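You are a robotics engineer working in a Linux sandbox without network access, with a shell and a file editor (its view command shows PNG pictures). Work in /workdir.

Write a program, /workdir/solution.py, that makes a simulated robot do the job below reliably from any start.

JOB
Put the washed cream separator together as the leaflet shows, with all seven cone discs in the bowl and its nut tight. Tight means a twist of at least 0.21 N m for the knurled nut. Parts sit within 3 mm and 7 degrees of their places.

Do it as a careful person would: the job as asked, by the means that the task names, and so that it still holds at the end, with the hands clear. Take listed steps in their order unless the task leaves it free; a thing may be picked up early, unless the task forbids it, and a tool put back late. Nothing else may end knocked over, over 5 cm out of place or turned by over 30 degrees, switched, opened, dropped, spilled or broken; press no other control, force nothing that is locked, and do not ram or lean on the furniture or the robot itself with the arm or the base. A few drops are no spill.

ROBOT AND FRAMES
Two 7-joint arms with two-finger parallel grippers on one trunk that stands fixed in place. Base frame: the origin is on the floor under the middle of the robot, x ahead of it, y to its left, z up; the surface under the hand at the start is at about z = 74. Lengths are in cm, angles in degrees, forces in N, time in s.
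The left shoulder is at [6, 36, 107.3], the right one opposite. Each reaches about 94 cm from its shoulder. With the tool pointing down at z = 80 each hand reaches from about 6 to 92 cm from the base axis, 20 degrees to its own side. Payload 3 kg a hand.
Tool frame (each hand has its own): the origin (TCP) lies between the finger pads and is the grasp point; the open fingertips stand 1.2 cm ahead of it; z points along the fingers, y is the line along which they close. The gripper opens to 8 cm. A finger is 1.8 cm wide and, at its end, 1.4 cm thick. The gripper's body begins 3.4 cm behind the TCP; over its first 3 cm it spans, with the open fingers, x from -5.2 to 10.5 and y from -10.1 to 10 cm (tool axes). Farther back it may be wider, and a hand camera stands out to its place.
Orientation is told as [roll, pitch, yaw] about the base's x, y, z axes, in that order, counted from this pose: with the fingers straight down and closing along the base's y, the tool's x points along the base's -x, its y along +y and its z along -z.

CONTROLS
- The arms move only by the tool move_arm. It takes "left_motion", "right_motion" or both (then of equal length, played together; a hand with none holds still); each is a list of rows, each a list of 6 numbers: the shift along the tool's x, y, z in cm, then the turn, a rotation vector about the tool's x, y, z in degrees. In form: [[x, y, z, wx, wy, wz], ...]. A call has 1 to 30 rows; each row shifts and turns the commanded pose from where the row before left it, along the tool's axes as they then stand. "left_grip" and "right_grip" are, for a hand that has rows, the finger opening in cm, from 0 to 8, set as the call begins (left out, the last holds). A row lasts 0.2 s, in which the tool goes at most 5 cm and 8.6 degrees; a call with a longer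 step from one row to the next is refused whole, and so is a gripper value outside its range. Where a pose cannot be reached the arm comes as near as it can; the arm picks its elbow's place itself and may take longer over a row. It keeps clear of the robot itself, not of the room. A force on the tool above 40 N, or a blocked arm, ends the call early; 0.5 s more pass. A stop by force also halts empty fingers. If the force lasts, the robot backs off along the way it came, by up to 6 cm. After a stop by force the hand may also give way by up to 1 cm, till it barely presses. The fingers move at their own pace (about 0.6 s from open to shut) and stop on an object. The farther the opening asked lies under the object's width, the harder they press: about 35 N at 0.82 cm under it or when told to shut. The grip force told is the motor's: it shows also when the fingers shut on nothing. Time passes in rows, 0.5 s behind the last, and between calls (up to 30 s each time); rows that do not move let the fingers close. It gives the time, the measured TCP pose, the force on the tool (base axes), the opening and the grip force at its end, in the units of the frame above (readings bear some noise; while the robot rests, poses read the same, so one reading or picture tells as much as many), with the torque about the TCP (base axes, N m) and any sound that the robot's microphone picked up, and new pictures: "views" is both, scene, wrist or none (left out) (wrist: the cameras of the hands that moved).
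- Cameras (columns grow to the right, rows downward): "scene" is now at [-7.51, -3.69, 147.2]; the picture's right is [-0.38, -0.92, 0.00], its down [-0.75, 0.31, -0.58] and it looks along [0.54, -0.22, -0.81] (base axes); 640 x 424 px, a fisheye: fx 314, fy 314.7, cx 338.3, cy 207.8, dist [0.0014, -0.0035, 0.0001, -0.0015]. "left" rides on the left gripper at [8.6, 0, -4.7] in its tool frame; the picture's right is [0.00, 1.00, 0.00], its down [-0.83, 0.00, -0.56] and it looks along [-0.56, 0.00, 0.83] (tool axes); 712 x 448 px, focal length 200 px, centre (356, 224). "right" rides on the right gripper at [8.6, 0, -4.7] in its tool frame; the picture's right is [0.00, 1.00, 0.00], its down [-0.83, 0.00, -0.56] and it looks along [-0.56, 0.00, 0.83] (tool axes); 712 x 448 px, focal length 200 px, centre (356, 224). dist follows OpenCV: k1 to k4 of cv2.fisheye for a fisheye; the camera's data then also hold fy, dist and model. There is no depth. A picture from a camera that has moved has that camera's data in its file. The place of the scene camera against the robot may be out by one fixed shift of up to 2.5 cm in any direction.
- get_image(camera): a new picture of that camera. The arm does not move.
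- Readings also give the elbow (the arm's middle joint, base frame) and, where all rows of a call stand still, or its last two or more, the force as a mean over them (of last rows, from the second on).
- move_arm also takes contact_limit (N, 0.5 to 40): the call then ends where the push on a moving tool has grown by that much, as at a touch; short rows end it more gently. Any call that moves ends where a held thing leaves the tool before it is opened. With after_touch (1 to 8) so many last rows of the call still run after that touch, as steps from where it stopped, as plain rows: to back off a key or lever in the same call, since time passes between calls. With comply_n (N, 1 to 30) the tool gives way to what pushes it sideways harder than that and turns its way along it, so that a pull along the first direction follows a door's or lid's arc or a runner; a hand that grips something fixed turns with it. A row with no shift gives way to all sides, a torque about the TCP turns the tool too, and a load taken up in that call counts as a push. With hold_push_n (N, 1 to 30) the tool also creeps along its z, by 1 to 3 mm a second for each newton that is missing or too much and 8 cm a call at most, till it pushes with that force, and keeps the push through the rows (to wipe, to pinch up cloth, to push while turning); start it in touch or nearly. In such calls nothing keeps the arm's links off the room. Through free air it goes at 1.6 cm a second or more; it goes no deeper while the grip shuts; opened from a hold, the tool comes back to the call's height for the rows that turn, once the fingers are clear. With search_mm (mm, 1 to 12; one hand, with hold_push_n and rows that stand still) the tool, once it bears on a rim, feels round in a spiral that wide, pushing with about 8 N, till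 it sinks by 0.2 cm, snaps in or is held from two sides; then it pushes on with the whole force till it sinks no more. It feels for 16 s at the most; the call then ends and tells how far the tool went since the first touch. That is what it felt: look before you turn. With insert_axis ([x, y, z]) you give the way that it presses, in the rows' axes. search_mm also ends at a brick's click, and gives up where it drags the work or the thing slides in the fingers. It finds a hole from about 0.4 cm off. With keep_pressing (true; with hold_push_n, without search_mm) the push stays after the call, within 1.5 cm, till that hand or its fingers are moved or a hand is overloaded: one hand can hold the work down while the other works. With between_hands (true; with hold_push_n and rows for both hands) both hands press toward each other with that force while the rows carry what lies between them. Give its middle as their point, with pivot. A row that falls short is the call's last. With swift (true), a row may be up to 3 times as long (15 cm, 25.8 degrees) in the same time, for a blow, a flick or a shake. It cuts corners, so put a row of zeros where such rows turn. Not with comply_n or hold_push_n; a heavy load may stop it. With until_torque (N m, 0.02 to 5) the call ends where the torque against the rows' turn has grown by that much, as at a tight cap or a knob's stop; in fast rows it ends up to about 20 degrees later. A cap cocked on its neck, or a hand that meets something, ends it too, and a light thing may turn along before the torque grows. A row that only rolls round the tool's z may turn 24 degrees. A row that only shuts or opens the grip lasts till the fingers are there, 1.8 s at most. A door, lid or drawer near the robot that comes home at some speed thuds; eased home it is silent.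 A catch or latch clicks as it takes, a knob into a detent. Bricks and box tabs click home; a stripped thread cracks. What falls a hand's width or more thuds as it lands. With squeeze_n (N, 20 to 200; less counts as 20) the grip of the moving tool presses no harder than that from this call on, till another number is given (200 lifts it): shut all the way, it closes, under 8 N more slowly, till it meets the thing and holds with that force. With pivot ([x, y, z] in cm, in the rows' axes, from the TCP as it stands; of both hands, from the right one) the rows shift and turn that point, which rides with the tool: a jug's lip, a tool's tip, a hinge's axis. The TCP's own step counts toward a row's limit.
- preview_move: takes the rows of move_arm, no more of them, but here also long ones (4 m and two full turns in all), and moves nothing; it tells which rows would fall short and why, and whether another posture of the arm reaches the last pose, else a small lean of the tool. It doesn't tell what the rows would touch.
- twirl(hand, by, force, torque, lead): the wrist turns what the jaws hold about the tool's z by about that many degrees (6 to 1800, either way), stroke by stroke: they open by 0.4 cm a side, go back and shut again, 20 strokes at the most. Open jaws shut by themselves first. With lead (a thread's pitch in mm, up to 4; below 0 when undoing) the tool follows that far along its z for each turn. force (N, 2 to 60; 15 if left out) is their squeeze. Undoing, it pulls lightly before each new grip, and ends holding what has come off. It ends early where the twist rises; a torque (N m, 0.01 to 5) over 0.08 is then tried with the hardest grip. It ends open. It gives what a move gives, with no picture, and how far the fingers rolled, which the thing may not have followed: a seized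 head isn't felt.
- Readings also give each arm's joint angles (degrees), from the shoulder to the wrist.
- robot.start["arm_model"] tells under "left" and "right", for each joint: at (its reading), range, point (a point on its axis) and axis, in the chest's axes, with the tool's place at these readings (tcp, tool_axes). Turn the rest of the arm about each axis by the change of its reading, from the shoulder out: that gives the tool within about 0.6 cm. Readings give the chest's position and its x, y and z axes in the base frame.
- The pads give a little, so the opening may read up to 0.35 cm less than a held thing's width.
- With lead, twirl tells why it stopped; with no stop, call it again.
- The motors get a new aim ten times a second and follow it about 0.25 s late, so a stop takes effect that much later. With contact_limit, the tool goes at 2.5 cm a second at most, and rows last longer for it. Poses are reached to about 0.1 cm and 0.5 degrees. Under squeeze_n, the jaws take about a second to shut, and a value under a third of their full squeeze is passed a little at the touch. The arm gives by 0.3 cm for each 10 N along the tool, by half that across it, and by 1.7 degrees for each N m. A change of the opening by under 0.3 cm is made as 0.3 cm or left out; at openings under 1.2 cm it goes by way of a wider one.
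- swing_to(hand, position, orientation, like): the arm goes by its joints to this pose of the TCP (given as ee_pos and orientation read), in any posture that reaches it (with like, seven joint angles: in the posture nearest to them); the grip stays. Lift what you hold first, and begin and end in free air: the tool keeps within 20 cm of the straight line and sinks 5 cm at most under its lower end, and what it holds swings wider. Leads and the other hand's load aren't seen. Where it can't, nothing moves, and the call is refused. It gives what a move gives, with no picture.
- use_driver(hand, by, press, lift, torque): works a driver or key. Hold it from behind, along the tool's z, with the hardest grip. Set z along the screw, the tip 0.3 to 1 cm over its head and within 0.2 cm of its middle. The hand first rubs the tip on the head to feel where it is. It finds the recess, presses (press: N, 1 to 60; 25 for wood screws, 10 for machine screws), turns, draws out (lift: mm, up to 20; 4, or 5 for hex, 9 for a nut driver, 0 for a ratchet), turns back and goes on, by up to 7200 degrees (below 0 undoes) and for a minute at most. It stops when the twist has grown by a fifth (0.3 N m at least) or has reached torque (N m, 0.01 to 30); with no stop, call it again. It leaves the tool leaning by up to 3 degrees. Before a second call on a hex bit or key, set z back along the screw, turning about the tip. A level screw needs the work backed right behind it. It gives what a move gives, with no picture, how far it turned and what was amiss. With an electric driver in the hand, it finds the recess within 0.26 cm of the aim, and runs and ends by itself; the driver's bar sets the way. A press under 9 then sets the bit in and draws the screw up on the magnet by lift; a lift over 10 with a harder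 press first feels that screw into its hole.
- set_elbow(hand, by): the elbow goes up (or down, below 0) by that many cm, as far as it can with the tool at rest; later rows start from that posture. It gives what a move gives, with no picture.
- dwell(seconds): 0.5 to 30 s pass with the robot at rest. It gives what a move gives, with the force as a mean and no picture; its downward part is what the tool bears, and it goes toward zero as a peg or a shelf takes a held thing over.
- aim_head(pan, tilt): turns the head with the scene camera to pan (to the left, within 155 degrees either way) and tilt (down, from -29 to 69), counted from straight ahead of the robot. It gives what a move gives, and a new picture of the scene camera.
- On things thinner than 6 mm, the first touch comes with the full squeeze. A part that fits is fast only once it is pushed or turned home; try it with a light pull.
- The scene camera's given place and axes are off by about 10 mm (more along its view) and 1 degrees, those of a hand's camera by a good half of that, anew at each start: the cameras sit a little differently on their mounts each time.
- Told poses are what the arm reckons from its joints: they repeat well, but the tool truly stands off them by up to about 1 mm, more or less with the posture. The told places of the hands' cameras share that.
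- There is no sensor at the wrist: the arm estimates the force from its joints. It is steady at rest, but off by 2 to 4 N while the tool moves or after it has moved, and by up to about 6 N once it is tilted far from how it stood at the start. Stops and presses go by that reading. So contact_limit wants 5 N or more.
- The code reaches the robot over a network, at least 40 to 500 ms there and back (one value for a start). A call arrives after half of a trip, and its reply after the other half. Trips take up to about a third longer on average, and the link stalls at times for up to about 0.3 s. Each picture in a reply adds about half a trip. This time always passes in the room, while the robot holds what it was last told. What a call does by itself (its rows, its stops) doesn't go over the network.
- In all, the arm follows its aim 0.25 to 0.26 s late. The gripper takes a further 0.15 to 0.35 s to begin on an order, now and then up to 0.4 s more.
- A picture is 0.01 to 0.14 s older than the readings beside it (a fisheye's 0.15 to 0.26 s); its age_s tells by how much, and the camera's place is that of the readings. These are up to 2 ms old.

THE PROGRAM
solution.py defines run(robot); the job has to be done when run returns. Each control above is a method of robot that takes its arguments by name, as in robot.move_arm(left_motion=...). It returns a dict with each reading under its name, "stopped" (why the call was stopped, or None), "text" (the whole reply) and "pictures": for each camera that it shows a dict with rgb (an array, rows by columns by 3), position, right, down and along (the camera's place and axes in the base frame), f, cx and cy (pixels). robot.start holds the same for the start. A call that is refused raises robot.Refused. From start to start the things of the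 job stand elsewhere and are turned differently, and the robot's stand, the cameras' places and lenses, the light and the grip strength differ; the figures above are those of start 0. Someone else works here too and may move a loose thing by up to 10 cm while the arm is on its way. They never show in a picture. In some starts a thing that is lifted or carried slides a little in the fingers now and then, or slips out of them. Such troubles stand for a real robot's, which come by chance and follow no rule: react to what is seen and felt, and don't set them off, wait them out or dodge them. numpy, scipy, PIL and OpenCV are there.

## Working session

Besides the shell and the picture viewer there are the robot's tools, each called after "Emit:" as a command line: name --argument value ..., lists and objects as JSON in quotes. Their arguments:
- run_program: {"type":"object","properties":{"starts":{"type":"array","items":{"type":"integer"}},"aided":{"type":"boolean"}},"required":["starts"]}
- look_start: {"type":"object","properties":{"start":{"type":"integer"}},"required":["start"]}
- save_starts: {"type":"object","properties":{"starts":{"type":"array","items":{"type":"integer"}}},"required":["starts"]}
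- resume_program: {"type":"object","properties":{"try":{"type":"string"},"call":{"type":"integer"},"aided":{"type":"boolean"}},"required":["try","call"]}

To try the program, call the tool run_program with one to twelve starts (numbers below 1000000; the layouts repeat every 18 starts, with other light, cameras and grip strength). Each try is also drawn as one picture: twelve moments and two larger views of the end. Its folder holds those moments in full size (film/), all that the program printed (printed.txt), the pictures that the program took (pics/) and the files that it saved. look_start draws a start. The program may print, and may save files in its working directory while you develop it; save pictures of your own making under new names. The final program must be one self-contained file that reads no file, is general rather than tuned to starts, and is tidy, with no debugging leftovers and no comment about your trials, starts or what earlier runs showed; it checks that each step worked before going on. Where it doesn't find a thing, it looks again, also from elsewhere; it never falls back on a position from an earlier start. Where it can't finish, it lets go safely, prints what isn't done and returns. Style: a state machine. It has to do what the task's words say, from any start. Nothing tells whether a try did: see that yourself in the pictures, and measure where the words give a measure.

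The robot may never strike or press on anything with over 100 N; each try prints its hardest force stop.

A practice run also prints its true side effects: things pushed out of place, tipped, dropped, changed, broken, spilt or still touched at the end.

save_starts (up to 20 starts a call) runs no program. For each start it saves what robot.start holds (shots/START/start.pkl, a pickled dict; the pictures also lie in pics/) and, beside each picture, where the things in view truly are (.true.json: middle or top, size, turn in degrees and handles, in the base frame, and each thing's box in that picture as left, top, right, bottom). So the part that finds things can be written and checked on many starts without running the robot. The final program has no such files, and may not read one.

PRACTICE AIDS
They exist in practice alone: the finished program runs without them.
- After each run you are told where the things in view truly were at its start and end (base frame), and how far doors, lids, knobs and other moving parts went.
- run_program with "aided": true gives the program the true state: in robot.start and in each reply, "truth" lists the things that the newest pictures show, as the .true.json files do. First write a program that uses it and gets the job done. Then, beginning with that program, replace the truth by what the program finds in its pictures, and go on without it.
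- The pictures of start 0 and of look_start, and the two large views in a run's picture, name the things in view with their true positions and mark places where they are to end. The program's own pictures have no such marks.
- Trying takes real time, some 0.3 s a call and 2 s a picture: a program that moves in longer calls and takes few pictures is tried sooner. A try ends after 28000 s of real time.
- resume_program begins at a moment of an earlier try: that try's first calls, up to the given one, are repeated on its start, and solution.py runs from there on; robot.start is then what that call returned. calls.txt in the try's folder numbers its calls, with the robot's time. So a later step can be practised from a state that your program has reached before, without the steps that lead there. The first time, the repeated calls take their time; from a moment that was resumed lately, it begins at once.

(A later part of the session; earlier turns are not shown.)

```bash
cd /workdir && cat src/c_vision.py
```

```text
# ---------------------------------------------------------------------------- pictures

LENS = Pose([8.57, 0, -4.76], turn([0, -34.2, 0]) @ spin(90))
FINGER_BLOCKS = [
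    np.vstack([lattice([-0.85, 0.85], [0.1, 1.35], [1.15]),
               lattice([-0.85, 0.85], [0.1, 1.75], [-0.7])]),
    np.vstack([lattice([-0.85, 0.85], [0.9, 1.75], [-0.7]),
               lattice([-0.85, 0.85], [1.9, 3.1], [-2.5]), lattice([-1, 1], [1.3, 3], [-4.5])])]
PALM_BLOCK = lattice([-2, 2.4], [-11, 11], [-3.4, -7])
NO_SHIFT = np.zeros((1, 3))
PACKING = 100


def pack(image):
    """An image of small numbers in half the memory."""
    return (image * PACKING).round().astype(np.int16)


def sample(image, pixels):
    """A packed image's values between its pixels; zero outside it."""
    flat = pixels.reshape(-1, 2)
    padded = np.zeros(((len(flat) // 512 + 1) * 512, 2), np.float32)
    padded[:len(flat)] = flat
    values = cv2.remap(image, padded.reshape(-1, 512, 2), None, cv2.INTER_LINEAR)
    values = values.reshape(len(padded), -1)[:len(flat)] / np.float32(PACKING)
    return values.reshape(pixels.shape[:-1] + image.shape[2:])


def ramp(value, zero, one):
    return np.clip((value - zero) / (one - zero), 0, 1)


def tint(rgb, colour):
    """How well each pixel fits a colour, from 0 to 1."""
    red, green, blue = cv2.split(rgb.astype(np.float32))
    warm, gold = np.log((red + 8) / (green + 8)), np.log((green + 8) / (blue + 8))
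    bright = np.maximum(red, np.maximum(green, blue))
    if colour == "yellow":
        return ramp(gold - warm, 0.2, 0.45)
    if colour == "blue":
        return ramp(gold, 0.03, -0.1)
    if colour == "red":
        return ramp(warm - gold, 0.15, 0.35)
    if colour == "orange":
        return ramp(warm, 0.53, 0.68) * ramp(abs(warm - gold), 0.45, 0.3) * ramp(bright, 70, 100)
    if colour == "black":
        return ramp(bright, 125, 90) * ramp(warm + gold, 0.9, 0.65) * ramp(gold, -0.1, 0)
    return ramp(warm + gold, 0.8, 0.55) * ramp(warm + gold, -0.3, -0.1) * ramp(bright, 55, 85)


class Offset:
    """A small unknown shift and turn, with the spread expected of each of its six numbers."""

    def __init__(self, spread):
        self.spread = np.array(spread, float)
        self.value = np.zeros(6)

    @property
    def pose(self):
        return Pose(self.value[:3], turn(self.value[3:]))


class Thing:
    """A shape at a guessed pose, which pictures correct by an offset within a frame."""

    def __init__(self, kind, pose, spread=(1, 1, 0.02, 0.1, 0.1, 5), frame=None):
        self.kind, self.shape = kind, SHAPES[kind]
        self.guess, self.frame = pose, frame or Pose(pose.p)
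        self.offset = Offset(spread)
        self.pose = pose
        self.score = 0.0

    def update(self):
        self.pose = self.frame @ self.offset.pose @ self.frame.inverse() @ self.guess

    @property
    def middle(self):
        return self.pose(self.shape.height / 2 * UP)

    def hides(self, points, eye):
        ray, gap = unit(eye - points), self.middle - points
        size = np.hypot(self.shape.radius, self.shape.height / 2)
        hidden = length(np.cross(gap, ray)) < size
        if hidden.any():
            hidden[hidden] = self.shape.hides(self.pose.local(points[hidden]), self.pose.local(eye))
        return hidden


class View:
    """One picture of a hand camera."""

    def __init__(self, picture, mount, opening):
        axes = np.array([picture["right"], picture["down"], picture["along"]], float).T
        left, _, right = np.linalg.svd(axes)
        self.told = Pose(picture["position"], left @ right)
        self.focal = float(picture["f"])
        self.centre = np.array([picture["cx"], picture["cy"]], np.float32) - 0.5
        self.mount, self.opening = mount, opening
        self.drift = Offset([0.03] * 3 + [0.05] * 3)
        rgb = cv2.GaussianBlur(np.asarray(picture["rgb"], np.float32), (0, 0), 0.7)
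        gx, gy = cv2.Scharr(rgb, cv2.CV_32F, 1, 0) / 32, cv2.Scharr(rgb, cv2.CV_32F, 0, 1) / 32
        xx, yy, xy = ((a * b).sum(2) for a, b in ((gx, gx), (gy, gy), (gx, gy)))
        grain = np.dstack([xx - yy, 2 * xy]) / (xx + yy + 7 ** 2)[..., None]
        self.rgb, self.gx, self.gy = rgb.round().astype(np.uint8), pack(gx), pack(gy)
        self.grain = pack(cv2.GaussianBlur(grain, (0, 0), 0.8))
        self.tints = {}
        self.update()
        self.mask_hand()

    def update(self):
        self.pose = self.told @ self.drift.pose @ self.mount.pose

    def pixel(self, local):
        return self.focal * local[..., :2] / np.maximum(local[..., 2:], 0.5) + self.centre

    def project(self, points):
        return self.pixel(self.pose.local(points))

    def mask_hand(self):
        """Mark the pixels: 2 where they are free, 1 where they show the camera's own hand."""
        lens = LENS @ self.mount.pose
        blocks = [(block + [0, self.opening / 2, 0]) * [1, side, 1]
                  for block in FINGER_BLOCKS for side in (-1, 1)] + [PALM_BLOCK]
        free = np.zeros(self.rgb.shape[:2], np.uint8)
        free[2:-2, 2:-2] = 2 * PACKING
        for block in blocks:
            corners = self.pixel(lens.local(block)).round().astype(np.int32)
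            cv2.fillConvexPoly(free, cv2.convexHull(corners), PACKING)
        self.free = cv2.erode(free, np.ones((3, 3), np.uint8))

    def sees(self, points, others=()):
        seen = self.read(self.free, points, NO_SHIFT)[1][0]
        for other in others:
            seen &= ~other.hides(points, self.pose.p)
        return seen

    def edges(self, shape, pose):
        """A shape's visible edge points, with their normals in the picture."""
        points, tangents = shape.visible_edges(pose.local(self.pose.p))
        along = unit(self.project(pose(points + 0.01 * tangents)) - self.project(pose(points)))
        return pose(points), along[:, ::-1] * [-1, 1]

    def tint(self, colour, widened):
        if colour not in self.tints:
            exact = pack(tint(self.rgb, colour)).astype(np.uint8)
            self.tints = {colour: (exact, cv2.dilate(exact, np.ones((5, 5), np.uint8)))}
        return self.tints[colour][widened]

    def read(self, image, points, shifts):
        """An image's values at the points under each shift, and where they are in view."""
        x, y, depth = (a + b[:, None] for a, b in zip(self.pose.local(points).T.astype(np.float32),
                                                      (shifts @ self.pose.R).T.astype(np.float32)))
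        scale = self.focal / np.maximum(depth, 0.5)
        pixels = np.stack([x * scale + self.centre[0], y * scale + self.centre[1]], -1)
        _, by_y, by_depth = LENS.R[0].astype(np.float32)
        before_fingers = by_y * y + by_depth * depth > 0.9 - float(LENS(self.mount.value[:3])[0])
        seen = (sample(self.free, pixels) + before_fingers >= 2) & (depth > 2)
        return sample(image, pixels), seen

    def edge_gaps(self, points, normals, reach):
        """Distance in pixels from each point to an edge along its normal, and trust in it."""
        steps = span(reach + 0.5, 0.5)
        pixels = self.project(points)[:, None] + steps[:, None] * normals[:, None]
        gx, gy = sample(self.gx, pixels), sample(self.gy, pixels)
        nx, ny = normals[:, 0, None, None], normals[:, 1, None, None]
        across, along = length(gx * nx + gy * ny), length(gx * ny - gy * nx)
        inner = across[:, 1:-1]
        peaks = ((inner >= across[:, :-2]) & (inner > across[:, 2:])
                 & (inner > 2 * along[:, 1:-1]) & (inner > 3))
        best = (peaks * inner / (inner + 25) * np.exp(-0.5 * (steps[1:-1] / reach) ** 2)).argmax(1)
        rows = np.arange(len(best))
        before, peak, after = (across[rows, best + i] for i in range(3))
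        gaps = steps[best + 1] + (before - after) / np.minimum(before - 2 * peak + after, -1e-6) / 4
        found = peaks[rows, best]
        return np.where(found, gaps, 0), found * peak / (peak + 12)


def by_camera(views):
    mounts = {id(view.mount): view.mount for view in views}.values()
    return [[view for view in views if view.mount is mount] for mount in mounts]


def motion_rows(frame, points, slopes):
    """How pixel gaps change with a shift and a turn (in degrees) of points within a frame."""
    slopes = slopes @ frame.R
    return np.hstack([slopes, np.radians(np.cross(frame.local(points), slopes))])


def adjust(views, things, reaches, scenery=(), offsets=None):
    """Fit the offsets (those of the things, unless given) to the edges in the views."""
    offsets = offsets or [thing.offset for thing in things]
    slots = {id(offset): np.arange(6 * i, 6 * i + 6) for i, offset in enumerate(offsets)}
    for reach in reaches:
        normal = np.diag(np.concatenate([offset.spread for offset in offsets]) ** -2)
        pull = -normal @ np.concatenate([offset.value for offset in offsets])
        for view, thing in itertools.product(views, things):
            if length(thing.pose.p - view.pose.p) > 55:
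                continue
            points, normals = view.edges(thing.shape, thing.pose)
            others = [other for other in (*things, *scenery)
                      if other is not thing and length(other.pose.p - thing.pose.p) < 25]
            seen = view.sees(points, others)
            points, normals = points[seen], normals[seen]
            gaps, trust = view.edge_gaps(points, normals, reach)
            trust /= 1 + (gaps / max(0.5, reach / 3)) ** 2
            local = view.pose.local(points)
            depthwise = -(normals * local[:, :2]).sum(1) / local[:, 2]
            slopes = view.focal / local[:, 2:] * np.c_[normals, depthwise] @ view.pose.R.T
            moved = thing.frame.shifted(thing.frame.R @ thing.offset.value[:3])
            camera_rows = -motion_rows(view.pose, points, slopes)
            terms = [(slots[id(offset)], rows) for offset, rows in (
                (thing.offset, motion_rows(moved, points, slopes)),
                (view.mount, camera_rows), (view.drift, camera_rows)) if id(offset) in slots]
            if terms:
                slot, rows = (np.hstack(column) for column in zip(*terms))
                normal[np.ix_(slot, slot)] += rows.T @ (rows * trust[:, None])
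                pull[slot] += rows.T @ (trust * gaps)
        for offset, step in zip(offsets, np.linalg.solve(normal, pull).reshape(-1, 6)):
            offset.value += step
        for item in (*views, *things):
            item.update()


def thin_out(points, count):
    return np.linspace(0, len(points) - 1, min(count, len(points))).astype(int)


def mean_over_views(views, pose, shifts, scenery, detail, marks_in):
    """Weighted mean of the evidence at a shape's marks, for each of the shifts."""
    total, count = np.zeros((2, len(shifts)))
    for view in views:
        points, image, factors = marks_in(view)
        chosen = thin_out(points, detail)
        weight = (20 / max(20, length(pose.p - view.pose.p))) ** 2 / max(1, len(chosen))
        for other in scenery:
            chosen = chosen[~other.hides(points[chosen], view.pose.p)]
        values, seen = view.read(image, points[chosen], shifts)
        if factors is not None:
            values = values[..., 0] * factors[0][chosen] + values[..., 1] * factors[1][chosen]
        total += weight * (values * seen).sum(1)
        count += weight * seen.sum(1)
    return total / (count + 0.03)


def colour_match(views, shape, pose, shifts=NO_SHIFT, scenery=(), widened=False):
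    def marks_in(view):
        skin = shape.visible_skin(pose.local(view.pose.p))
        return pose(skin), view.tint(shape.colour, widened), None

    return mean_over_views(views, pose, shifts, scenery, 30, marks_in)


def likeness(views, shape, pose, shifts=NO_SHIFT, scenery=(), detail=400):
    """How well the views show the shape at the pose, from 0 to 1, for each of the shifts."""
    def marks_in(view):
        points, normals = view.edges(shape, pose)
        nx, ny = normals.T.astype(np.float32)
        return points, view.grain, (nx * nx - ny * ny, 2 * nx * ny)

    outline = mean_over_views(views, pose, shifts, scenery, detail, marks_in)
    return np.maximum(outline, 0) * ramp(colour_match(views, shape, pose, shifts, scenery), 0, 0.6)


def find_mount(views, thing):
    """Correct a camera's shift on its mount by a thing seen from all sides; gives its pose."""
    shifts = lattice(span(3, 0.15), span(3, 0.15), span(1.5, 0.75))
    rows, wanted, trust = [], [], []
    for view in views:
        axes = turn(lean(unit(view.pose.p - thing.middle))).T
        scores = likeness([view], thing.shape, thing.pose, shifts @ axes, detail=120)
        rows.append(np.c_[axes[:2, :2], -axes[:2] @ view.told.R])
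        wanted.append(shifts[scores.argmax(), :2])
        trust += [scores.max() ** 2] * 2
    rows, wanted, weights = np.vstack(rows), np.hstack(wanted), np.array(trust)
    for _ in range(10):
        answer = np.linalg.lstsq(rows * weights[:, None], wanted * weights, rcond=None)[0]
        weights = trust / np.hypot(0.15, rows @ answer - wanted)
    views[0].mount.value[:3] += answer[2:]
    for view in views:
        view.update()
        view.mask_hand()
    return thing.pose.shifted([*answer[:2], 0]).at_height(TABLE)


def search(views, kind, rests, area, count=4):
    """The best matches of a kind of thing within an area, in any of its resting poses."""
    shape, tile = SHAPES[kind], 12.0
    coarse = lattice(span(tile / 2, 1), span(tile / 2, 1), [0])
    fine = lattice(span(1 / 3, 1 / 3), span(1 / 3, 1 / 3), [0])
    hits = []
    for centre in lattice(*(np.arange(a + tile / 2, b + tile / 2, tile) for a, b in area), [0]):
        corners = centre + TABLE * UP + lattice([-5, 0, 5], [-5, 0, 5], [2])
        merit = [view.sees(corners).mean() / length(corners[4] - view.pose.p) for view in views]
        near = [views[i] for i in np.argsort(merit)[-4:] if merit[i] > 0]
        for rest in rests:
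            pose = rest.shifted(centre)
            coloured = coarse[colour_match(near, shape, pose, coarse, widened=True) > 0.4]
            shifts = (coloured[:, None] + fine).reshape(-1, 3)
            if len(shifts):
                scores = likeness(near, shape, pose, shifts, detail=90)
                while scores.max() > 0.1:
                    best = shifts[scores.argmax()]
                    hits.append((scores.max(), pose.shifted(best), near))
                    scores[length(shifts - best) < 3] = 0
    found = []
    for _, pose, near in sorted(hits, key=lambda hit: -hit[0]):
        thing = Thing(kind, pose)
        if len(found) < count and all(length(thing.middle - other.middle) > 2 for other in found):
            adjust(near, [thing], (2.5, 2, 1.5))
            thing.score = likeness(near, shape, thing.pose)[0]
            found.append(thing)
    return sorted(found, key=lambda thing: -thing.score)
```

```bash
cd /workdir && cat src/d_scene.py src/e_plan.py
```

```text
# ---------------------------------------------------------------------------- the scene


def column(pose, half, radius, top):
    """An obstacle that stands on the table: a rounded box, as one row of numbers."""
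    return [*pose.p[:2], *pose.R[:2, 0], *half, radius, top]


def columns_of(thing):
    """A few columns that cover a thing in its present pose."""
    pose, shape = thing.pose, thing.shape
    corners = np.vstack([shape.outline, np.mean(shape.sides, 1)])
    centres = pose(corners[:, 1:] * UP)
    tops = centres[:, 2] + corners[:, 0] * np.sin(np.radians(pose.tilt))
    kept = []
    for i in np.argsort(-tops - corners[:, 0]):
        if not any(tops[j] > tops[i] - 0.2 and corners[j, 0] + 0.2
                   > corners[i, 0] + length(centres[i, :2] - centres[j, :2]) for j in kept):
            kept.append(i)
    columns = [column(Pose(centres[i]), (0, 0), corners[i, 0], tops[i]) for i in kept]
    if thing.kind in SPOUT_YAW:
        for point in pose(lattice([5.9, 7.1, 8.3, 9.5], [0], [3.5])):
            columns.append(column(Pose(point), (0, 0), 1.1, point[2]))
    if thing.kind == "drive":
        columns += [column(pose, (6.2, 6.6), 0, TABLE + 0.8),
                    column(pose @ Pose([-5.2, 0, 0]), (0.8, 3.2), 0, TABLE + 3.4)]
    return columns


def clearance(balls, columns):
    """Distance from each ball (x, y, z, radius) to the nearest of the columns."""
    nearest = np.full(balls.shape[:-1], 50.0, np.float32)
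    px, py, pz, size = np.moveaxis(balls.astype(np.float32), -1, 0)
    for x, y, cos, sin, half_x, half_y, radius, top in np.array(columns, np.float32):
        a = abs((px - x) * cos + (py - y) * sin) - half_x
        b = abs((py - y) * cos - (px - x) * sin) - half_y
        nearest = np.minimum(nearest, outside(outside(a, b) - radius, pz - top))
    return nearest - size


def outside(a, b):
    """Signed distance to a corner, given the signed distances to its two faces."""
    return np.where((a > 0) & (b > 0), np.sqrt(a * a + b * b), np.maximum(a, b))


def best_pose(views, kind, poses, shifts=NO_SHIFT, scenery=()):
    """The pose and shift under which the views show the kind best."""
    scores = np.array([likeness(views, SHAPES[kind], pose, shifts, scenery, 150) for pose in poses])
    i, j = np.unravel_index(scores.argmax(), scores.shape)
    return poses[i].shifted(shifts[j])


def nearest_views(views, point, count=5):
    seeing = [view for view in views if view.sees(point + lattice([-2, 2], [-2, 2], [2])).any()]
    return sorted(seeing, key=lambda view: length(view.pose.p - point))[:count]


def refit(views, thing, reach, scenery):
    """The thing as the views show it, within a reach of where it was believed to be."""
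    pose = thing.pose
    for half, step in ((reach, 0.15), (0.15, 0.05)):
        shifts = lattice(span(half, step), span(half, step), [0])
        pose = best_pose(views, thing.kind, [pose], shifts, scenery)
    tippy = thing.kind == "base" or pose.tilt > 3
    found = Thing(thing.kind, pose, (1, 1, 0.3, 4, 4, 5) if tippy else thing.offset.spread)
    adjust(views, [found], (3, 2, 2, 1.5) if tippy else (2, 1.5, 1.5), scenery)
    found.score = likeness(views, found.shape, found.pose, scenery=scenery)[0]
    return found


def refit_held(views, thing, tool, scenery):
    """A thing in the fingers, where it may have slid or swung between the pads."""
    swung = [tool @ Pose(R=turn([0, pitch, 0])) @ tool.inverse() @ thing.pose
             for pitch in span(24, 3)]
    down = lattice([0], [0], np.arange(-1.6, -0.2, 0.08))
    anywhere = lattice(span(1.2, 0.12), span(0.1, 0.1), span(1.2, 0.12)) @ tool.R.T
    best = None
    for poses, shifts, margin in (([thing.pose], NO_SHIFT, 0), ([thing.pose], down, 0.05),
                                  (swung, NO_SHIFT, 0.05), (swung, anywhere, 0.12)):
        pose = best_pose(views, thing.kind, poses, shifts, scenery)
        found = Thing(thing.kind, pose, (0.1, 0.1, 0.04, 1, 2, 1), tool)
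        adjust(views, [found], (4, 3, 2, 1.5), scenery)
        found.score = likeness(views, found.shape, found.pose, scenery=scenery)[0]
        if not best or found.score > best.score + margin:
            best = found
    return best


def refit_seated(views, thing, scenery):
    """A thing on the stack, where it may have stuck above its seat."""
    shifts = lattice([0], [0], np.arange(-0.6, 4, 0.08))
    pose = best_pose(views, thing.kind, [thing.pose], shifts, scenery)
    found = Thing(thing.kind, pose, (0.03, 0.03, 0.3, 3, 3, 3))
    adjust(views, [found], (3, 2, 1.5, 1.5), scenery)
    found.score = likeness(views, found.shape, found.pose, scenery=scenery)[0]
    return found


def best_yaw(views, thing, yaws):
    """The thing, turned about its axis so that its straight edges match the views."""
    shape, near = thing.shape, nearest_views(views, thing.pose.p)
    poses = [thing.pose @ Pose(R=spin(yaw)) for yaw in yaws]
    pose = max(poses, key=lambda pose: likeness(near, shape, pose, detail=2000)[0])
    turned = Thing(thing.kind, pose, thing.offset.spread)
    adjust(near, [turned], (3, 2, 1.5))
    turned.score = likeness(near, shape, turned.pose)[0]
    return turned


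class Scene:
    """Where everything stands: the drive, the loose parts, the stack and the furniture."""

    def __init__(self):
        self.drive = None
        self.loose, self.stack = [], []
        self.boards, self.pegs, self.furniture = [], [], []

    @property
    def things(self):
        return [self.drive] + self.stack + self.loose

    def others(self, thing):
        return [other for other in self.things if other is not thing]

    def columns(self, things):
        fixed = self.boards + self.pegs + self.furniture
        return fixed + [row for thing in things for row in columns_of(thing)]

    def seat(self, step):
        """Where the part of a step belongs."""
        kind, height = STEPS[step]
        drive = self.drive.pose
        return Pose(drive.p + height * UP, spin(drive.yaw + SPOUT_YAW.get(kind, 0)))

    def at_step(self, step, without):
        """The scene as it will be when a later step begins."""
        future = copy.copy(self)
        future.stack = [Thing(STEPS[i][0], self.seat(i)) for i in range(step)]
        left = [kind for kind, _ in STEPS[step:]]
        future.loose = [t for t in self.loose if t.kind in left and t is not without]
        return future

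    def on_stack(self, pose):
        return length((pose.p - self.drive.pose.p)[:2]) < 5

    def on_table(self, points, margin):
        local = self.drive.pose.local(points)
        return (abs(local[..., :2] - [11.7, 0]) < np.array([35.5, 66.3]) - margin).all(-1)

    def table_area(self):
        corners = self.drive.pose(lattice([-24, 40], [-66, 66], [0]))
        return list(zip(corners.min(0), corners.max(0) - 1))[:2]

    def missing(self):
        """The kinds of the parts that have not been found."""
        wanted = [kind for kind, _ in STEPS]
        for thing in self.loose + self.stack:
            wanted.remove(thing.kind)
        return wanted

    def find_drive(self, views):
        """Find the drive in either camera's views; tells whether it is there."""
        for own in by_camera(views):
            for found in search(own, "drive", [Pose(TABLE * UP)], ((30, 90), (-54, 42)))[:1]:
                if found.score > (self.drive.score if self.drive else 0.35):
                    self.drive = best_yaw(own, found, span(42, 3))
                    self.find_furniture(own)
        return bool(self.drive)

    def find_parts(self, views):
        """Find the parts on the draining boards, and from them the boards; then the rest."""
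        self.loose = []
        self.take_matches(views, RACK_HEIGHT.items())
        if not set(self.missing()) & set(RACK_HEIGHT):
            self.place_boards()
            kinds = self.missing()
            self.take_matches(views, [(kind, 0) for kind in kinds]
                              + [(kind, BOARD) for kind in kinds if SHAPES[kind].radius < 4])
        return not self.missing()

    def take_matches(self, views, rests):
        """Search for kinds at their heights; where two claim one place, the better match wins."""
        matches = [thing for kind, height in rests
                   for thing in search(views, kind, [Pose((TABLE + height) * UP)],
                                       self.table_area(), 10 if kind == "disc" else 4)
                   if height != BOARD or self.over_board(thing.pose.p)]
        for thing in sorted(matches, key=lambda thing: -thing.score):
            if thing.score > 0.2 and thing.kind in self.missing() and self.has_room_for(thing):
                spout = thing.kind in SPOUT_YAW
                self.loose.append(best_yaw(views, thing, span(180, 3)) if spout else thing)

    def over_board(self, point):
        return clearance(np.array([[*point[:2], TABLE, 0]]), self.boards)[0] < 0.5

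    def has_room_for(self, thing):
        return all(length((thing.middle - other.middle)[:2])
                   > 0.7 * (thing.shape.radius + other.shape.radius) for other in self.things)

    def calibrate(self, views):
        """Fit the cameras' mounts and the places of all things to one another."""
        mounts = [own[0].mount for own in by_camera(views)]
        for drifts in ([], [view.drift for view in views]):
            offsets = mounts + drifts + [thing.offset for thing in self.things]
            adjust(views, self.things, (3, 2, 1.5, 1.5), offsets=offsets)
            self.loose = [refit(nearest_views(views, thing.pose.p), thing, 0.5, self.others(thing))
                          for thing in self.loose]

    def register(self, view):
        """Correct a view for the arm's small errors, by the drive and what stands on it."""
        marks = [self.drive] + [t for t in self.stack if t.kind not in ("ring", "disc", "float")]
        view.drift = Offset([0.05, 0.05, 0.015, 0.03, 0.03, 0.03])
        scenery = [thing for thing in self.things if thing not in marks]
        adjust([view], marks, (2.5, 2, 1.5), scenery, [view.drift])

    def place_boards(self):
        pegs = np.array([thing.pose.p for thing in self.loose if thing.kind in ("disc", "neck")])
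        centre, size, yaw = cv2.minAreaRect(pegs[:, :2].astype(np.float32))
        ring, stopper = (next(thing.pose.p for thing in self.loose if thing.kind == kind)
                         for kind in ("ring", "stopper"))
        large = Pose([*centre, 0], spin(yaw))
        small = Pose(ring + 1.2 * unit(ring - stopper), spin(bearing(ring - stopper) + 90))
        self.boards = [column(large, np.array(size) / 2 + 3.7, 0, TABLE + BOARD),
                       column(small, (3.8, 10.6), 0, TABLE + BOARD)]
        self.pegs = [column(Pose(peg), (0, 0), 0.8, TABLE + 4.5) for peg in pegs]
        self.pegs += [column(Pose(stopper), (0, 0), 1.4, TABLE + 2.7),
                      column(small @ Pose([0, -6.4, 0]), (0, 0), 0.7, TABLE + 2.3)]

    def find_furniture(self, views):
        """Place the leaflet and the two walls beside the table."""
        poses = [self.drive.pose @ Pose([26, 0, 0], spin(yaw)) for yaw in span(24, 1.5)]
        pose = best_pose(views, "leaflet", poses, lattice(span(14, 0.35), span(24, 8), [0]))
        pose = best_pose(views, "leaflet", [pose], lattice([0], span(20, 0.3), [0]) @ pose.R.T)
        self.furniture = [column(pose @ Pose([(x + 17) / 2, 0, 0]), ((17 - x) / 2, 21.1), 0,
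                                 TABLE + 3.1 + x * 1.73) for x in np.arange(0, 15, 1.5)]
        self.furniture += [column(self.drive.pose @ Pose([0, 77, 0]), (80, 10), 0, WALL_TOP),
                           column(self.drive.pose @ Pose([58, 0, 0]), (10, 80), 0, WALL_TOP)]


# ---------------------------------------------------------------------------- planning

UPPER_ARM, FOREARM, HAND_LENGTH, WRIST_OFFSET = 32.66, 39.28, 20.7, 8.8
ROLL_MIDDLE = {"left": -45.0, "right": 45.0}
ROLL_RANGE = 164.0
PALM_DEPTH = 3.4
AWKWARD = 17.0
PITCHES = (0, -8, 8, -16, 16, -24, 24, -33, 33, -45, 45, -58, 58)

# Balls (x, y, z, radius) that cover the hand, in the tool's frame.
FINGER_BALLS = np.vstack([lattice([-0.6, 0.6], [0.3, 1.05], [0.9], [0.33]),
                          lattice([-0.45, 0.45], [0.45, 1.2], [0.2, -0.5], [0.5]),
                          [[0, 1.6, -1.6, 0.95], [0, 2.2, -2.6, 1.0]]])
BODY_BALLS = np.vstack([lattice([-0.9, 0.9], span(8.8, 1.76), [-4.7], [1.4]),
                        lattice([0], span(7, 3.5), [-7.5], [3.3]),
                        [[-3.8, 0, -5, 1.7], [5, 0, -7.5, 2], [8.8, 0, -6, 2.8],
                         [0, 0, -13, 5], [0, 0, -20, 5.5]]])

# How a part is held: the point between the pads (radius, height), how far ahead of the TCP
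# it lies, the lowest height of the fingertips, and the openings before, during and after.
Grip = namedtuple("Grip", "style radius height depth floor before width after")
GRIPS = {
    "base": [Grip("across", 0, 7.4, 0, 0, 5, 1.56, 3.5)],
    "ring": [Grip("inside", 0, 0.25, 0.95, -1, 1.3, 2.07, 1.75)],
    "disc": [Grip("across", 0, 0.2, 0.5, -1, 6.5, 5.34, 6.6)],
    "neck": [Grip("across", 0, 0.2, 0.5, -1, 6.5, 5.34, 6.6)],
    "hood": [Grip("across", 0, 5.55, 0.6, 4.95, 6, 3.37, 5.5)],
    "nut": [Grip("across", 0, 0.7, 0.7, 0.2, 4.2, 2.62, 4.2)],
    "milk": [Grip("wall", 4.85, 5.2, 0.3, 4.2, 1.9, 0.32, 1.5),
             Grip("channel", 7.4, 3.1, 0, 0, 3.6, 1.8, 3.2)],
    "cream": [Grip("wall", 4.83, 3.9, 0.4, 3.1, 1.4, 0.32, 1.3),
              Grip("channel", 7.0, 2.6, 0, 0, 3.6, 1.8, 3.2)],
    "chamber": [Grip("wall", 4.84, 2.8, 0.1, 1.6, 1.9, 0.32, 1.3)],
    "float": [Grip("across", 0, 1.0, 0.75, 0.5, 6.4, 4.87, 5.4)],
    "vat": [Grip("wall", 6.75, 5.4, 0, 4.1, 2.4, 0.32, 1.8)],
    "stopper": [Grip("across", 0, 6.8, 0.2, 0, 4, 1.65, 3.2)],
}
Plan = namedtuple("Plan", "cost hand grip hold pick place goal")


def shoulder(hand):
    return np.array([6, 36 * SIDE[hand], 107.3])


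def attitude(yaw, tilt=(0, 0, 0)):
    """The tool's axes for a yaw and a lean (a level rotation vector)."""
    return turn(tilt) @ spin(yaw) @ FINGERS_DOWN


def posture(hand, p, R):
    """Stretch, wrist bend, wrist roll and covering balls of an arm with its elbow up."""
    back = -R[:, :, 2]
    flange = p + HAND_LENGTH * back
    wrist = flange + WRIST_OFFSET * unit(shoulder(hand) - flange)
    for _ in range(4):
        home = shoulder(hand) - wrist
        stretch = length(home)
        cosine = (FOREARM ** 2 + stretch ** 2 - UPPER_ARM ** 2) / (2 * FOREARM * stretch)
        rise = np.arcsin(home[:, 2] / stretch) + np.arccos(np.clip(cosine, -1, 1)) + 0.211
        forearm = heading(bearing(home)) * np.cos(rise)[:, None] + np.sin(rise)[:, None] * UP
        hinge = unit(np.cross(back, forearm))
        inward = np.cross(hinge, back)
        wrist = flange + WRIST_OFFSET * inward
    bend = np.degrees(np.arccos((back * forearm).sum(1))) * np.sign((inward * home)[:, :2].sum(1))
    roll = np.degrees(np.arctan2((R[:, :, 0] * hinge).sum(1), (R[:, :, 0] * inward).sum(1)))
    roll = ROLL_MIDDLE[hand] + wrap(roll - ROLL_MIDDLE[hand])
    centres = np.stack([wrist, wrist + 7 * hinge, wrist - 7 * hinge, wrist + 9 * forearm,
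                        wrist + 18 * forearm], 1)
    return stretch, bend, roll, np.insert(centres, 3, 5.8, axis=2)


def carried(balls, p, R):
    """Balls of the tool's frame in the base frame, for each of the tool's poses."""
    centres = balls[:, :3] @ np.swapaxes(R, 1, 2) + p[:, None]
    return np.insert(centres, 3, balls[:, 3], axis=2)


def finger_balls(opening):
    one = FINGER_BALLS + [0, opening / 2, 0, 0]
    return np.vstack([one, one * [1, -1, 1, 1]])


def pose_costs(hand, p, R, opening, columns, rise=0.0):
    """How awkward each of the tool's poses is; infinite where it can't be taken."""
    costs = np.zeros(len(p))
    for lift in (rise, 0):
        stretch, bend, roll, arm = posture(hand, p + lift * UP, R)
        spare = ROLL_RANGE - abs(roll - ROLL_MIDDLE[hand])
        costs += (4 * ramp(stretch, 64, 71) ** 2 + 4 * ramp(bend, 35, 12) ** 2
                  + 4 * ramp(spare, 55, 12) ** 2 + (roll / 200) ** 2)
        costs[(stretch > 70.9) | (bend < 12) | (spare < 12) | (R[:, 2, 2] > -0.45)] = np.inf
    ok = np.isfinite(costs)
    body = np.hstack([carried(BODY_BALLS, p[ok], R[ok]), arm[ok]])
    room = np.minimum(clearance(body, columns),
                      body[..., 2] - body[..., 3] - TABLE).min(1)
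    gap = clearance(carried(finger_balls(opening), p[ok], R[ok]), columns).min(1)
    costs[ok] += np.where((room < 0.3) | (gap < 0.05), np.inf,
                          8 * ramp(room, 2, 0.3) ** 2 + 8 * ramp(gap, 0.7, 0) ** 2)
    return costs


def hold_of(grip, pitch, flip):
    """The tool's pose in the frame of the part that it holds."""
    R = attitude(flip + (90 if grip.style == "wall" else 180)) @ turn([0, pitch, 0])
    p = np.array([grip.radius, 0, grip.height]) - grip.depth * R[:, 2]
    return Pose(p + max(0, grip.floor - lowest_tip(Pose(p, R), 0)) * UP, R)


def lowest_tip(tool, opening):
    return tool(lattice([-0.9, 0.9], np.array([-1, 1]) * (opening / 2 + 1.35), [1.2]))[:, 2].min()


def round_about(pose, hold, yaws):
    """The tool's poses for a hold at several yaws round a part."""
    turned = pose.R @ spin(yaws)
    return pose.p + turned @ hold.p, turned @ hold.R


def release_pose(kind, goal, hold):
    """Where a part is let go: at its goal, or above it where the palm would meet the post."""
    if kind in ("ring", "disc", "neck") and goal.p[2] > TABLE + 6:
        return goal.shifted(max(0, POST_TOP + 0.3 - PALM_DEPTH - (goal @ hold).p[2]) * UP)
    return goal


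def transfers(scene, thing, goal, pitches=PITCHES):
    """Ways to take a thing and set it down at a goal, the best first."""
    around = scene.columns([other for other in scene.loose if other is not thing])
    everything = scene.columns(scene.others(thing))

    def costs_at(hand, pose, hold, yaws, opening):
        return pose_costs(hand, *round_about(pose, hold, yaws), opening,
                          around if scene.on_stack(pose) else everything, rise=10)

    grips = GRIPS[thing.kind]
    if thing.kind == "milk" and (scene.on_stack(goal) or scene.on_stack(thing.pose)):
        grips = grips[1:]  # Between this spout's wall and the bowl there is no room for a finger.
    plans = []
    for pitch, hand, grip in itertools.product(pitches, HANDS, grips):
        yaws = np.zeros(1) if grip.style == "channel" else np.arange(0, 360, 7.5)
        if thing.kind in SPOUT_YAW and grip.style == "wall":
            yaws = yaws[abs(wrap(yaws)) > 35]
        price = (pitch / 11) ** 2 + abs(pitch) / 8 + 3 * (grip.style == "channel")
        if len(plans) > 3 and price > sorted(plan.cost for plan in plans)[3]:
            continue
        for flip in (0, 180) if grip.style == "wall" else (0,):
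            hold = hold_of(grip, pitch, flip)
            end = release_pose(thing.kind, goal, hold)
            placing = costs_at(hand, end, hold, yaws, grip.after)
            if thing.kind == "base" and scene.on_stack(goal):
                placing = (placing + np.roll(placing, 6) + np.roll(placing, -6)) / 3
            costs = price + costs_at(hand, thing.pose, hold, yaws, grip.before)[:, None] + placing
            if thing.kind in SPOUT_YAW:
                costs[~np.eye(len(yaws), dtype=bool)] = np.inf
            i, j = np.unravel_index(costs.argmin(), costs.shape)
            if np.isfinite(costs[i, j]):
                first, last = Pose(R=spin(yaws[i])) @ hold, Pose(R=spin(yaws[j])) @ hold
                plans.append(Plan(costs[i, j], hand, grip, first, thing.pose @ first, end @ last,
                                  goal))
    return sorted(plans, key=lambda plan: plan.cost)


def least_cost(plans):
    return plans[0].cost if plans else np.inf


def detours(scene, thing, step):
    """Ways to move a thing to a free spot from which it is easy to take at its step."""
    spots = scene.drive.pose(lattice(np.arange(-18, 19, 2), span(50, 2), [0]))
    spots = spots[scene.on_table(spots, thing.shape.radius + 4)]
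    columns = scene.columns(scene.others(thing))
    room = clearance(np.insert(spots, 3, thing.shape.radius, axis=1), columns)
    reach = np.min([length(spots - shoulder(hand)) for hand in HANDS], 0)
    merit = np.minimum(room, 7) - 0.12 * length(spots - thing.pose.p) - 6 * ramp(reach, 70, 85)
    merit[room < 1.5] = -np.inf
    plans = []
    while len(plans) < 12 and np.isfinite(merit.max()):
        spot = spots[merit.argmax()]
        merit[length(spots - spot) < 7] = -np.inf
        for yaw in range(0, 360, 45) if thing.kind in SPOUT_YAW else (0,):
            moved = Thing(thing.kind, Pose(spot, spin(yaw)))
            if clearance(balls_of(moved) * [1, 1, 0, 1] + [0, 0, TABLE, 0], columns).min() > 1:
                later = least_cost(transfers(scene.at_step(step, thing), moved, scene.seat(step)))
                plans += [plan._replace(cost=plan.cost + later)
                          for plan in transfers(scene, thing, moved.pose)[:3] if later < AWKWARD]
    return sorted(plans, key=lambda plan: plan.cost)


def balls_of(thing):
    """Small balls round the foot and the top of a thing."""
    shape = thing.shape
    points = [shape.circle(r, z, 1.5)[:, :3] for r in (shape.radius / 2, shape.radius)
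              for z in (0, shape.height)]
    if thing.kind in SPOUT_YAW:
        points.append(lattice([6, 7.5, 9, 10.4], [-0.9, 0.9], [1.3]))
    return np.insert(thing.pose(np.vstack(points)), 3, 0.1, axis=1)


def viewpoints(scene, hand, target, distances, yaws, pitches=(0,)):
    """Poses of the tool from which its camera looks at a target, the easiest first."""
    outward = unit(np.cross(target - shoulder(hand), UP))
    options = lattice(yaws, pitches, [0, 10, 20, 30], distances)
    R = attitude(options[:, 0], options[:, 2:3] * outward) @ turn(options[:, 1:2] * [0, 1, 0])
    p = target - (R @ LENS(options[:, 3:] * UP)[..., None])[..., 0]
    costs = (pose_costs(hand, p - 2 * UP, R, 8, scene.columns(scene.things), rise=4)
             + (options[:, 2] / 10) ** 2 + abs(options[:, 0] - np.mean(yaws)) / 60)
    return [Pose(p[i], R[i]) for i in np.argsort(costs)[:4] if np.isfinite(costs[i])]
```

```bash
cd /workdir && cat src/f_arms.py dev/hook.py build.sh
```

```text
# ---------------------------------------------------------------------------- the arms

STILL = [0.0] * 6
# Tours of the cameras over the table: the near and the far line, and a shift to the left.
TOURS = ((44, 62, 0), (52, 58, -10), (38, 55, 6))


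def between(start, end, yaw_change=None, step=4.0):
    """Poses that lead from one pose to another: straight, turning about the vertical."""
    (yaw0, tilt0), (yaw1, tilt1) = ((Pose(R=pose.R @ FINGERS_DOWN).yaw, lean(-pose.R[:, 2]))
                                    for pose in (start, end))
    yaw = (yaw_change or 0) + wrap(yaw1 - yaw0 - (yaw_change or 0))
    count = int(max(length(end.p - start.p) / step, (abs(yaw) + length(tilt1 - tilt0)) / 8)) + 1
    return [Pose(start.p + share * (end.p - start.p),
                 attitude(yaw0 + share * yaw, tilt0 + share * (tilt1 - tilt0)))
            for share in np.arange(1, count + 1) / count]


def rows_of(poses):
    steps = [a.inverse() @ b for a, b in zip(poses, poses[1:])]
    return [[*map(float, step.p), *map(float, turn_vector(step.R))] for step in steps]


class Arms:
    """The robot's controls, in terms of poses in the base frame."""

    def __init__(self, robot, scene):
        self.robot, self.scene, self.reading = robot, scene, robot.start
        self.mounts = {hand: Offset([0.8] * 3 + [0.5] * 3) for hand in HANDS}

    def tool(self, hand):
        angles = Rotation.from_euler("xyz", self.reading[hand + "_orientation"], degrees=True)
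        return Pose(self.reading[hand + "_ee_pos"], angles.as_matrix() @ FINGERS_DOWN)

    def opening(self, hand):
        return self.reading[hand + "_gripper_width"]

    def view(self, hand, reply=None):
        reply = reply or self.robot.get_image(camera=hand)
        return View(reply["pictures"][hand], self.mounts[hand], self.opening(hand))

    def send(self, hand, rows, grip=None, **options):
        """Play rows on one hand; tells why they were stopped, if they were."""
        if grip is not None:
            options[hand + "_grip"] = float(grip)
        for first in range(0, len(rows), 30):
            options[hand + "_motion"] = rows[first:first + 30]
            self.reading = self.robot.move_arm(**options)
            if self.reading["stopped"]:
                break
        return self.reading["stopped"]

    def follow(self, hand, path, **options):
        return self.send(hand, rows_of([self.tool(hand)] + path), **options)

    def go(self, hand, pose, step=4.0, **options):
        return self.follow(hand, between(self.tool(hand), pose, step=step), **options)

    def rise(self, hand, height, **options):
        return self.go(hand, self.tool(hand).shifted(height * UP), step=2.0, **options)

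    def feel(self, hand, pose, force=7.0, step=0.5):
        """Go to a pose until something is touched; tells how far from it the tool ended."""
        self.go(hand, pose, step, contact_limit=force)
        return length(self.tool(hand).p - pose.p)

    def fingers(self, hand, opening, **options):
        self.send(hand, [STILL], opening, **options)
        return self.opening(hand)

    def route(self, hand, start, end, load=None):
        """A path that rises only as far as the hand and its load need to clear everything."""
        ends = np.array([start.p, end.p])
        roll = posture(hand, ends, np.array([start.R, end.R]))[2]
        if length(start.p - self.tool(hand).p) < 0.01:
            roll[0] = SIDE[hand] * self.reading[hand + "_joint angles"][6]
        yaw_change = np.diff(roll + bearing(ends - shoulder(hand)))[0]
        balls = [BODY_BALLS, finger_balls(self.opening(hand))]
        if load:
            balls.append(balls_of(Thing(load.kind, start.inverse() @ load.pose)))
        else:
            balls += [finger_balls(2), finger_balls(8)]
        columns = self.scene.columns(self.scene.others(load))
        columns = [row for row in columns if row[-1] < WALL_TOP]
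        for height in min(start.p[2], end.p[2]) + np.arange(40):
            above = [pose.at_height(max(height, pose.p[2])) for pose in (start, end)]
            dense = above[:1] + between(*above, yaw_change, step=1.5)
            p, R = np.array([pose.p for pose in dense]), np.array([pose.R for pose in dense])
            swept = np.hstack([carried(np.vstack(balls), p, R), posture(hand, p, R)[3]])
            if min(clearance(swept, columns).min(), swept[..., 2].min() - TABLE) > 1.3 or height > 116:
                break
        step = 3.0 if load else 4.5
        return (between(start, above[0], step=2.5) + between(*above, yaw_change, step)
                + above[1:] + between(above[1], end, step=2.5))

    def reaches(self, hand, path):
        """Whether the robot itself expects to follow a path."""
        poses = [path[i] for i in thin_out(path, 30)]
        try:
            reply = self.robot.preview_move(**{hand + "_motion": rows_of([self.tool(hand)] + poses)})
        except self.robot.Refused:
            return False
        return "every row is in reach" in reply["text"]

    def travel(self, hand, pose, load=None, grip=None):
        """Go to a pose by a clear route; tells whether the tool got there."""
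        stopped = self.follow(hand, self.route(hand, self.tool(hand), pose, load), grip=grip)
        miss = self.tool(hand).inverse() @ pose
        return not stopped and length(miss.p) < 1.5 and length(turn_vector(miss.R)) < 4

    def park(self, hand):
        rest = Pose([36, 38 * SIDE[hand] - 4, 108], attitude(0))
        if length(self.tool(hand).p - rest.p) > 3:
            self.travel(hand, rest)

    def look_at(self, hand, target, distances, yaws, pitches=(0,)):
        """A view of a target from the first viewpoint within reach, as a list of one or none."""
        for pose in viewpoints(self.scene, hand, target, distances, yaws, pitches):
            if self.reaches(hand, self.route(hand, self.tool(hand), pose)):
                self.travel(hand, pose, grip=8)
                return [self.view(hand)]
        return []

    def look_over_table(self, near, far, shift):
        """Views of the whole table."""
        if self.scene.drive:
            for hand in sorted(HANDS, key=lambda hand: -self.tool(hand).p[0]):
                self.park(hand)
        return [view for x, pitch, y in ((near, 20, 28), (near, 20, 4), (far, 3, 4), (far, 3, 28))
                for view in self.look_with_both(x, (y + shift, y + shift - 50), pitch, 108)]

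    def look_with_both(self, x, ys, pitch, height):
        """Views from both cameras, side by side high over the table."""
        R, rows = attitude(0, [0, pitch, 0]), {}
        for hand, y in zip(HANDS, ys):
            tool = self.tool(hand)
            rows[hand] = rows_of([tool] + between(tool, Pose([x, y, height] - R @ LENS.p, R)))
        count = max(map(len, rows.values())) + 1
        self.reading = self.robot.move_arm(views="wrist", **{
            hand + "_motion": (rows[hand] + [STILL] * count)[:count] for hand in HANDS})
        return [self.view(hand, self.reading) for hand in HANDS]




# ---- development only: log and record
import pickle, time, traceback
np.set_printoptions(precision=2,suppress=True,linewidth=220)
KN={'bowl base':'base','rubber ring':'ring','cone disc':'disc','necked disc':'neck','bowl hood':'hood','milk spout':'milk','cream spout':'cream','float chamber':'chamber','float':'float','milk vat':'vat','vat stopper':'stopper','knurled nut':'nut'}
LOG=[]; REC=[]; DEV={}
def log(*a):
    LOG.append(' '.join(f'{x:.2f}' if isinstance(x,(float,np.floating)) else str(x) for x in a))
    if DEV.get('echo'): print(LOG[-1])
def strip(r):
    r=dict(r); r['pictures']={k:{a:(cv2.imencode('.png',np.asarray(b),[cv2.IMWRITE_PNG_COMPRESSION,1])[1] if a=='rgb' and False else b) for a,b in p.items() if a!='rgb'} for k,p in (r.get('pictures') or {}).items()}; return r
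class Recorder:
    def __init__(s,r): s.r=r; s.start=r.start; s.Refused=r.Refused; REC.append(('start',{},strip(r.start)))
    def __getattr__(s,name):
        def f(**k):
            try: r=getattr(s.r,name)(**k)
            except s.Refused as e: REC.append((name,k,str(e))); log('  REFUSED',name,e); raise
            REC.append((name,k,strip(r)))
            if r.get('pictures'): DEV['truth']=r.get('truth',[])
            h=k.get('hand') or ('left' if 'left_motion' in k else 'right')
            if name=='preview_move':
                if 'every row' not in r['text']: log('  preview',r['text'][:200].replace('\n',' '))
            elif name!='get_image':
                DEV['t']=r['t']; extra={a:b for a,b in r.items() if not a.startswith(('left','right','chest','head','stop')) and a not in('t','text','pictures','truth')}
                if r['stopped'] or extra: log('  #%d'%(len(REC)-1),name,np.array(r[h+'_ee_pos']),'w',r[h+'_gripper_width'],str(r['stopped']).replace('the force on the tool changed by as much as was asked','TOUCH').split('; the c')[0][-110:],extra or '')
            return r
        return f
def _err(t):
    best=None
    for x in DEV.get('truth',[]):
        if KN.get(x['name'])==t.kind:
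            c=t.pose([2.5*(t.kind in SPOUT_YAW),0,t.shape.height/2]); e=c-x['centre']
            if best is None or length(e)<length(best[0]): best=(e,x['tilt'])
    return f'err {best[0]} truetilt {best[1]}' if best else ''
def _fit(name):
    f=globals()[name]
    def g(views,thing,*a,**k):
        t=f(views,thing,*a,**k)
        if DEV.get('state')!='survey':
            R=a[0].R if name=='refit_held' else np.eye(3)
            log('  #%d'%(len(REC)-1),name,t.kind,'score',t.score,'d',(t.middle-thing.middle)@R,'rot',(turn_vector(t.pose.R@thing.pose.R.T)@R).round(1),_err(t))
            if 'fit' in DEV: DEV['fit'](name,views,thing,t)
        return t
    globals()[name]=g
for _n in ('refit','refit_held','refit_seated'): _fit(_n)
def _state(name):
    f=getattr(Job,name)
    def g(s,*a):
        DEV['state']=name; DEV['job']=s; r=f(s,*a); nxt=getattr(r,'__name__',r)
        if name=='survey' and nxt=='choose': log('survey drive',s.scene.drive.pose.p,s.scene.drive.pose.yaw,*[m.value for m in s.arms.mounts.values()])
        elif name=='choose' and nxt=='approach':
            p=s.plan; ts=lambda t:'%.0f/%.0f'%(Pose(R=t.R@FINGERS_DOWN).yaw,Pose(R=t.R@FINGERS_DOWN).tilt)
            log('STEP',s.step,s.part.kind,'try',s.attempts,'#%d'%len(REC),'t',round(DEV['t']),'real',round(time.time()-DEV['t0']),p.hand,p.grip.style,s.part.pose.p,ts(p.pick),ts(p.place),'cost',p.cost,'' if s.scene.on_stack(p.goal) else f'ASIDE {p.goal.p}')
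        elif name=='lower' and nxt=='release': log('  foot',s.foot()-s.plan.goal.p[2],'xy',((s.tool@s.hold.inverse()).p-s.goal().p)[:2])
        elif (name,nxt) not in(('approach','grasp'),('grasp','carry'),('carry','lower'),('release','check'),('check','choose'),('check','tighten'),('tighten','choose'),('choose','finish'),('release','choose')): log('  !!',name,'->',nxt,'#%d'%len(REC),'w',s.arms.opening(s.hand))
        return r
    g.__name__=name; setattr(Job,name,g)
for _n in 'survey choose approach grasp carry lower release check tighten lost find'.split(): _state(_n)
def run(robot):
    t=DEV['t0']=time.time(); c=time.process_time()
    try: Job(Recorder(robot)).run()
    except Exception: print(traceback.format_exc()[-900:])
    finally:
        open('log.txt','w').write('\n'.join(LOG)+'\n'); pickle.dump(REC,open('rec.pkl','wb'))
        import resource; print('MB',resource.getrusage(0).ru_maxrss//1000,'real',round(time.time()-t),'cpu',round(time.process_time()-c),[l.strip()[3:] for l in LOG if '!!' in l])
#!/bin/bash
cd /workdir; cat src/[a-z]_*.py > solution.py; [ "$1" = final ] || cat dev/hook.py $2 >> solution.py; python3 -c "import solution"
```

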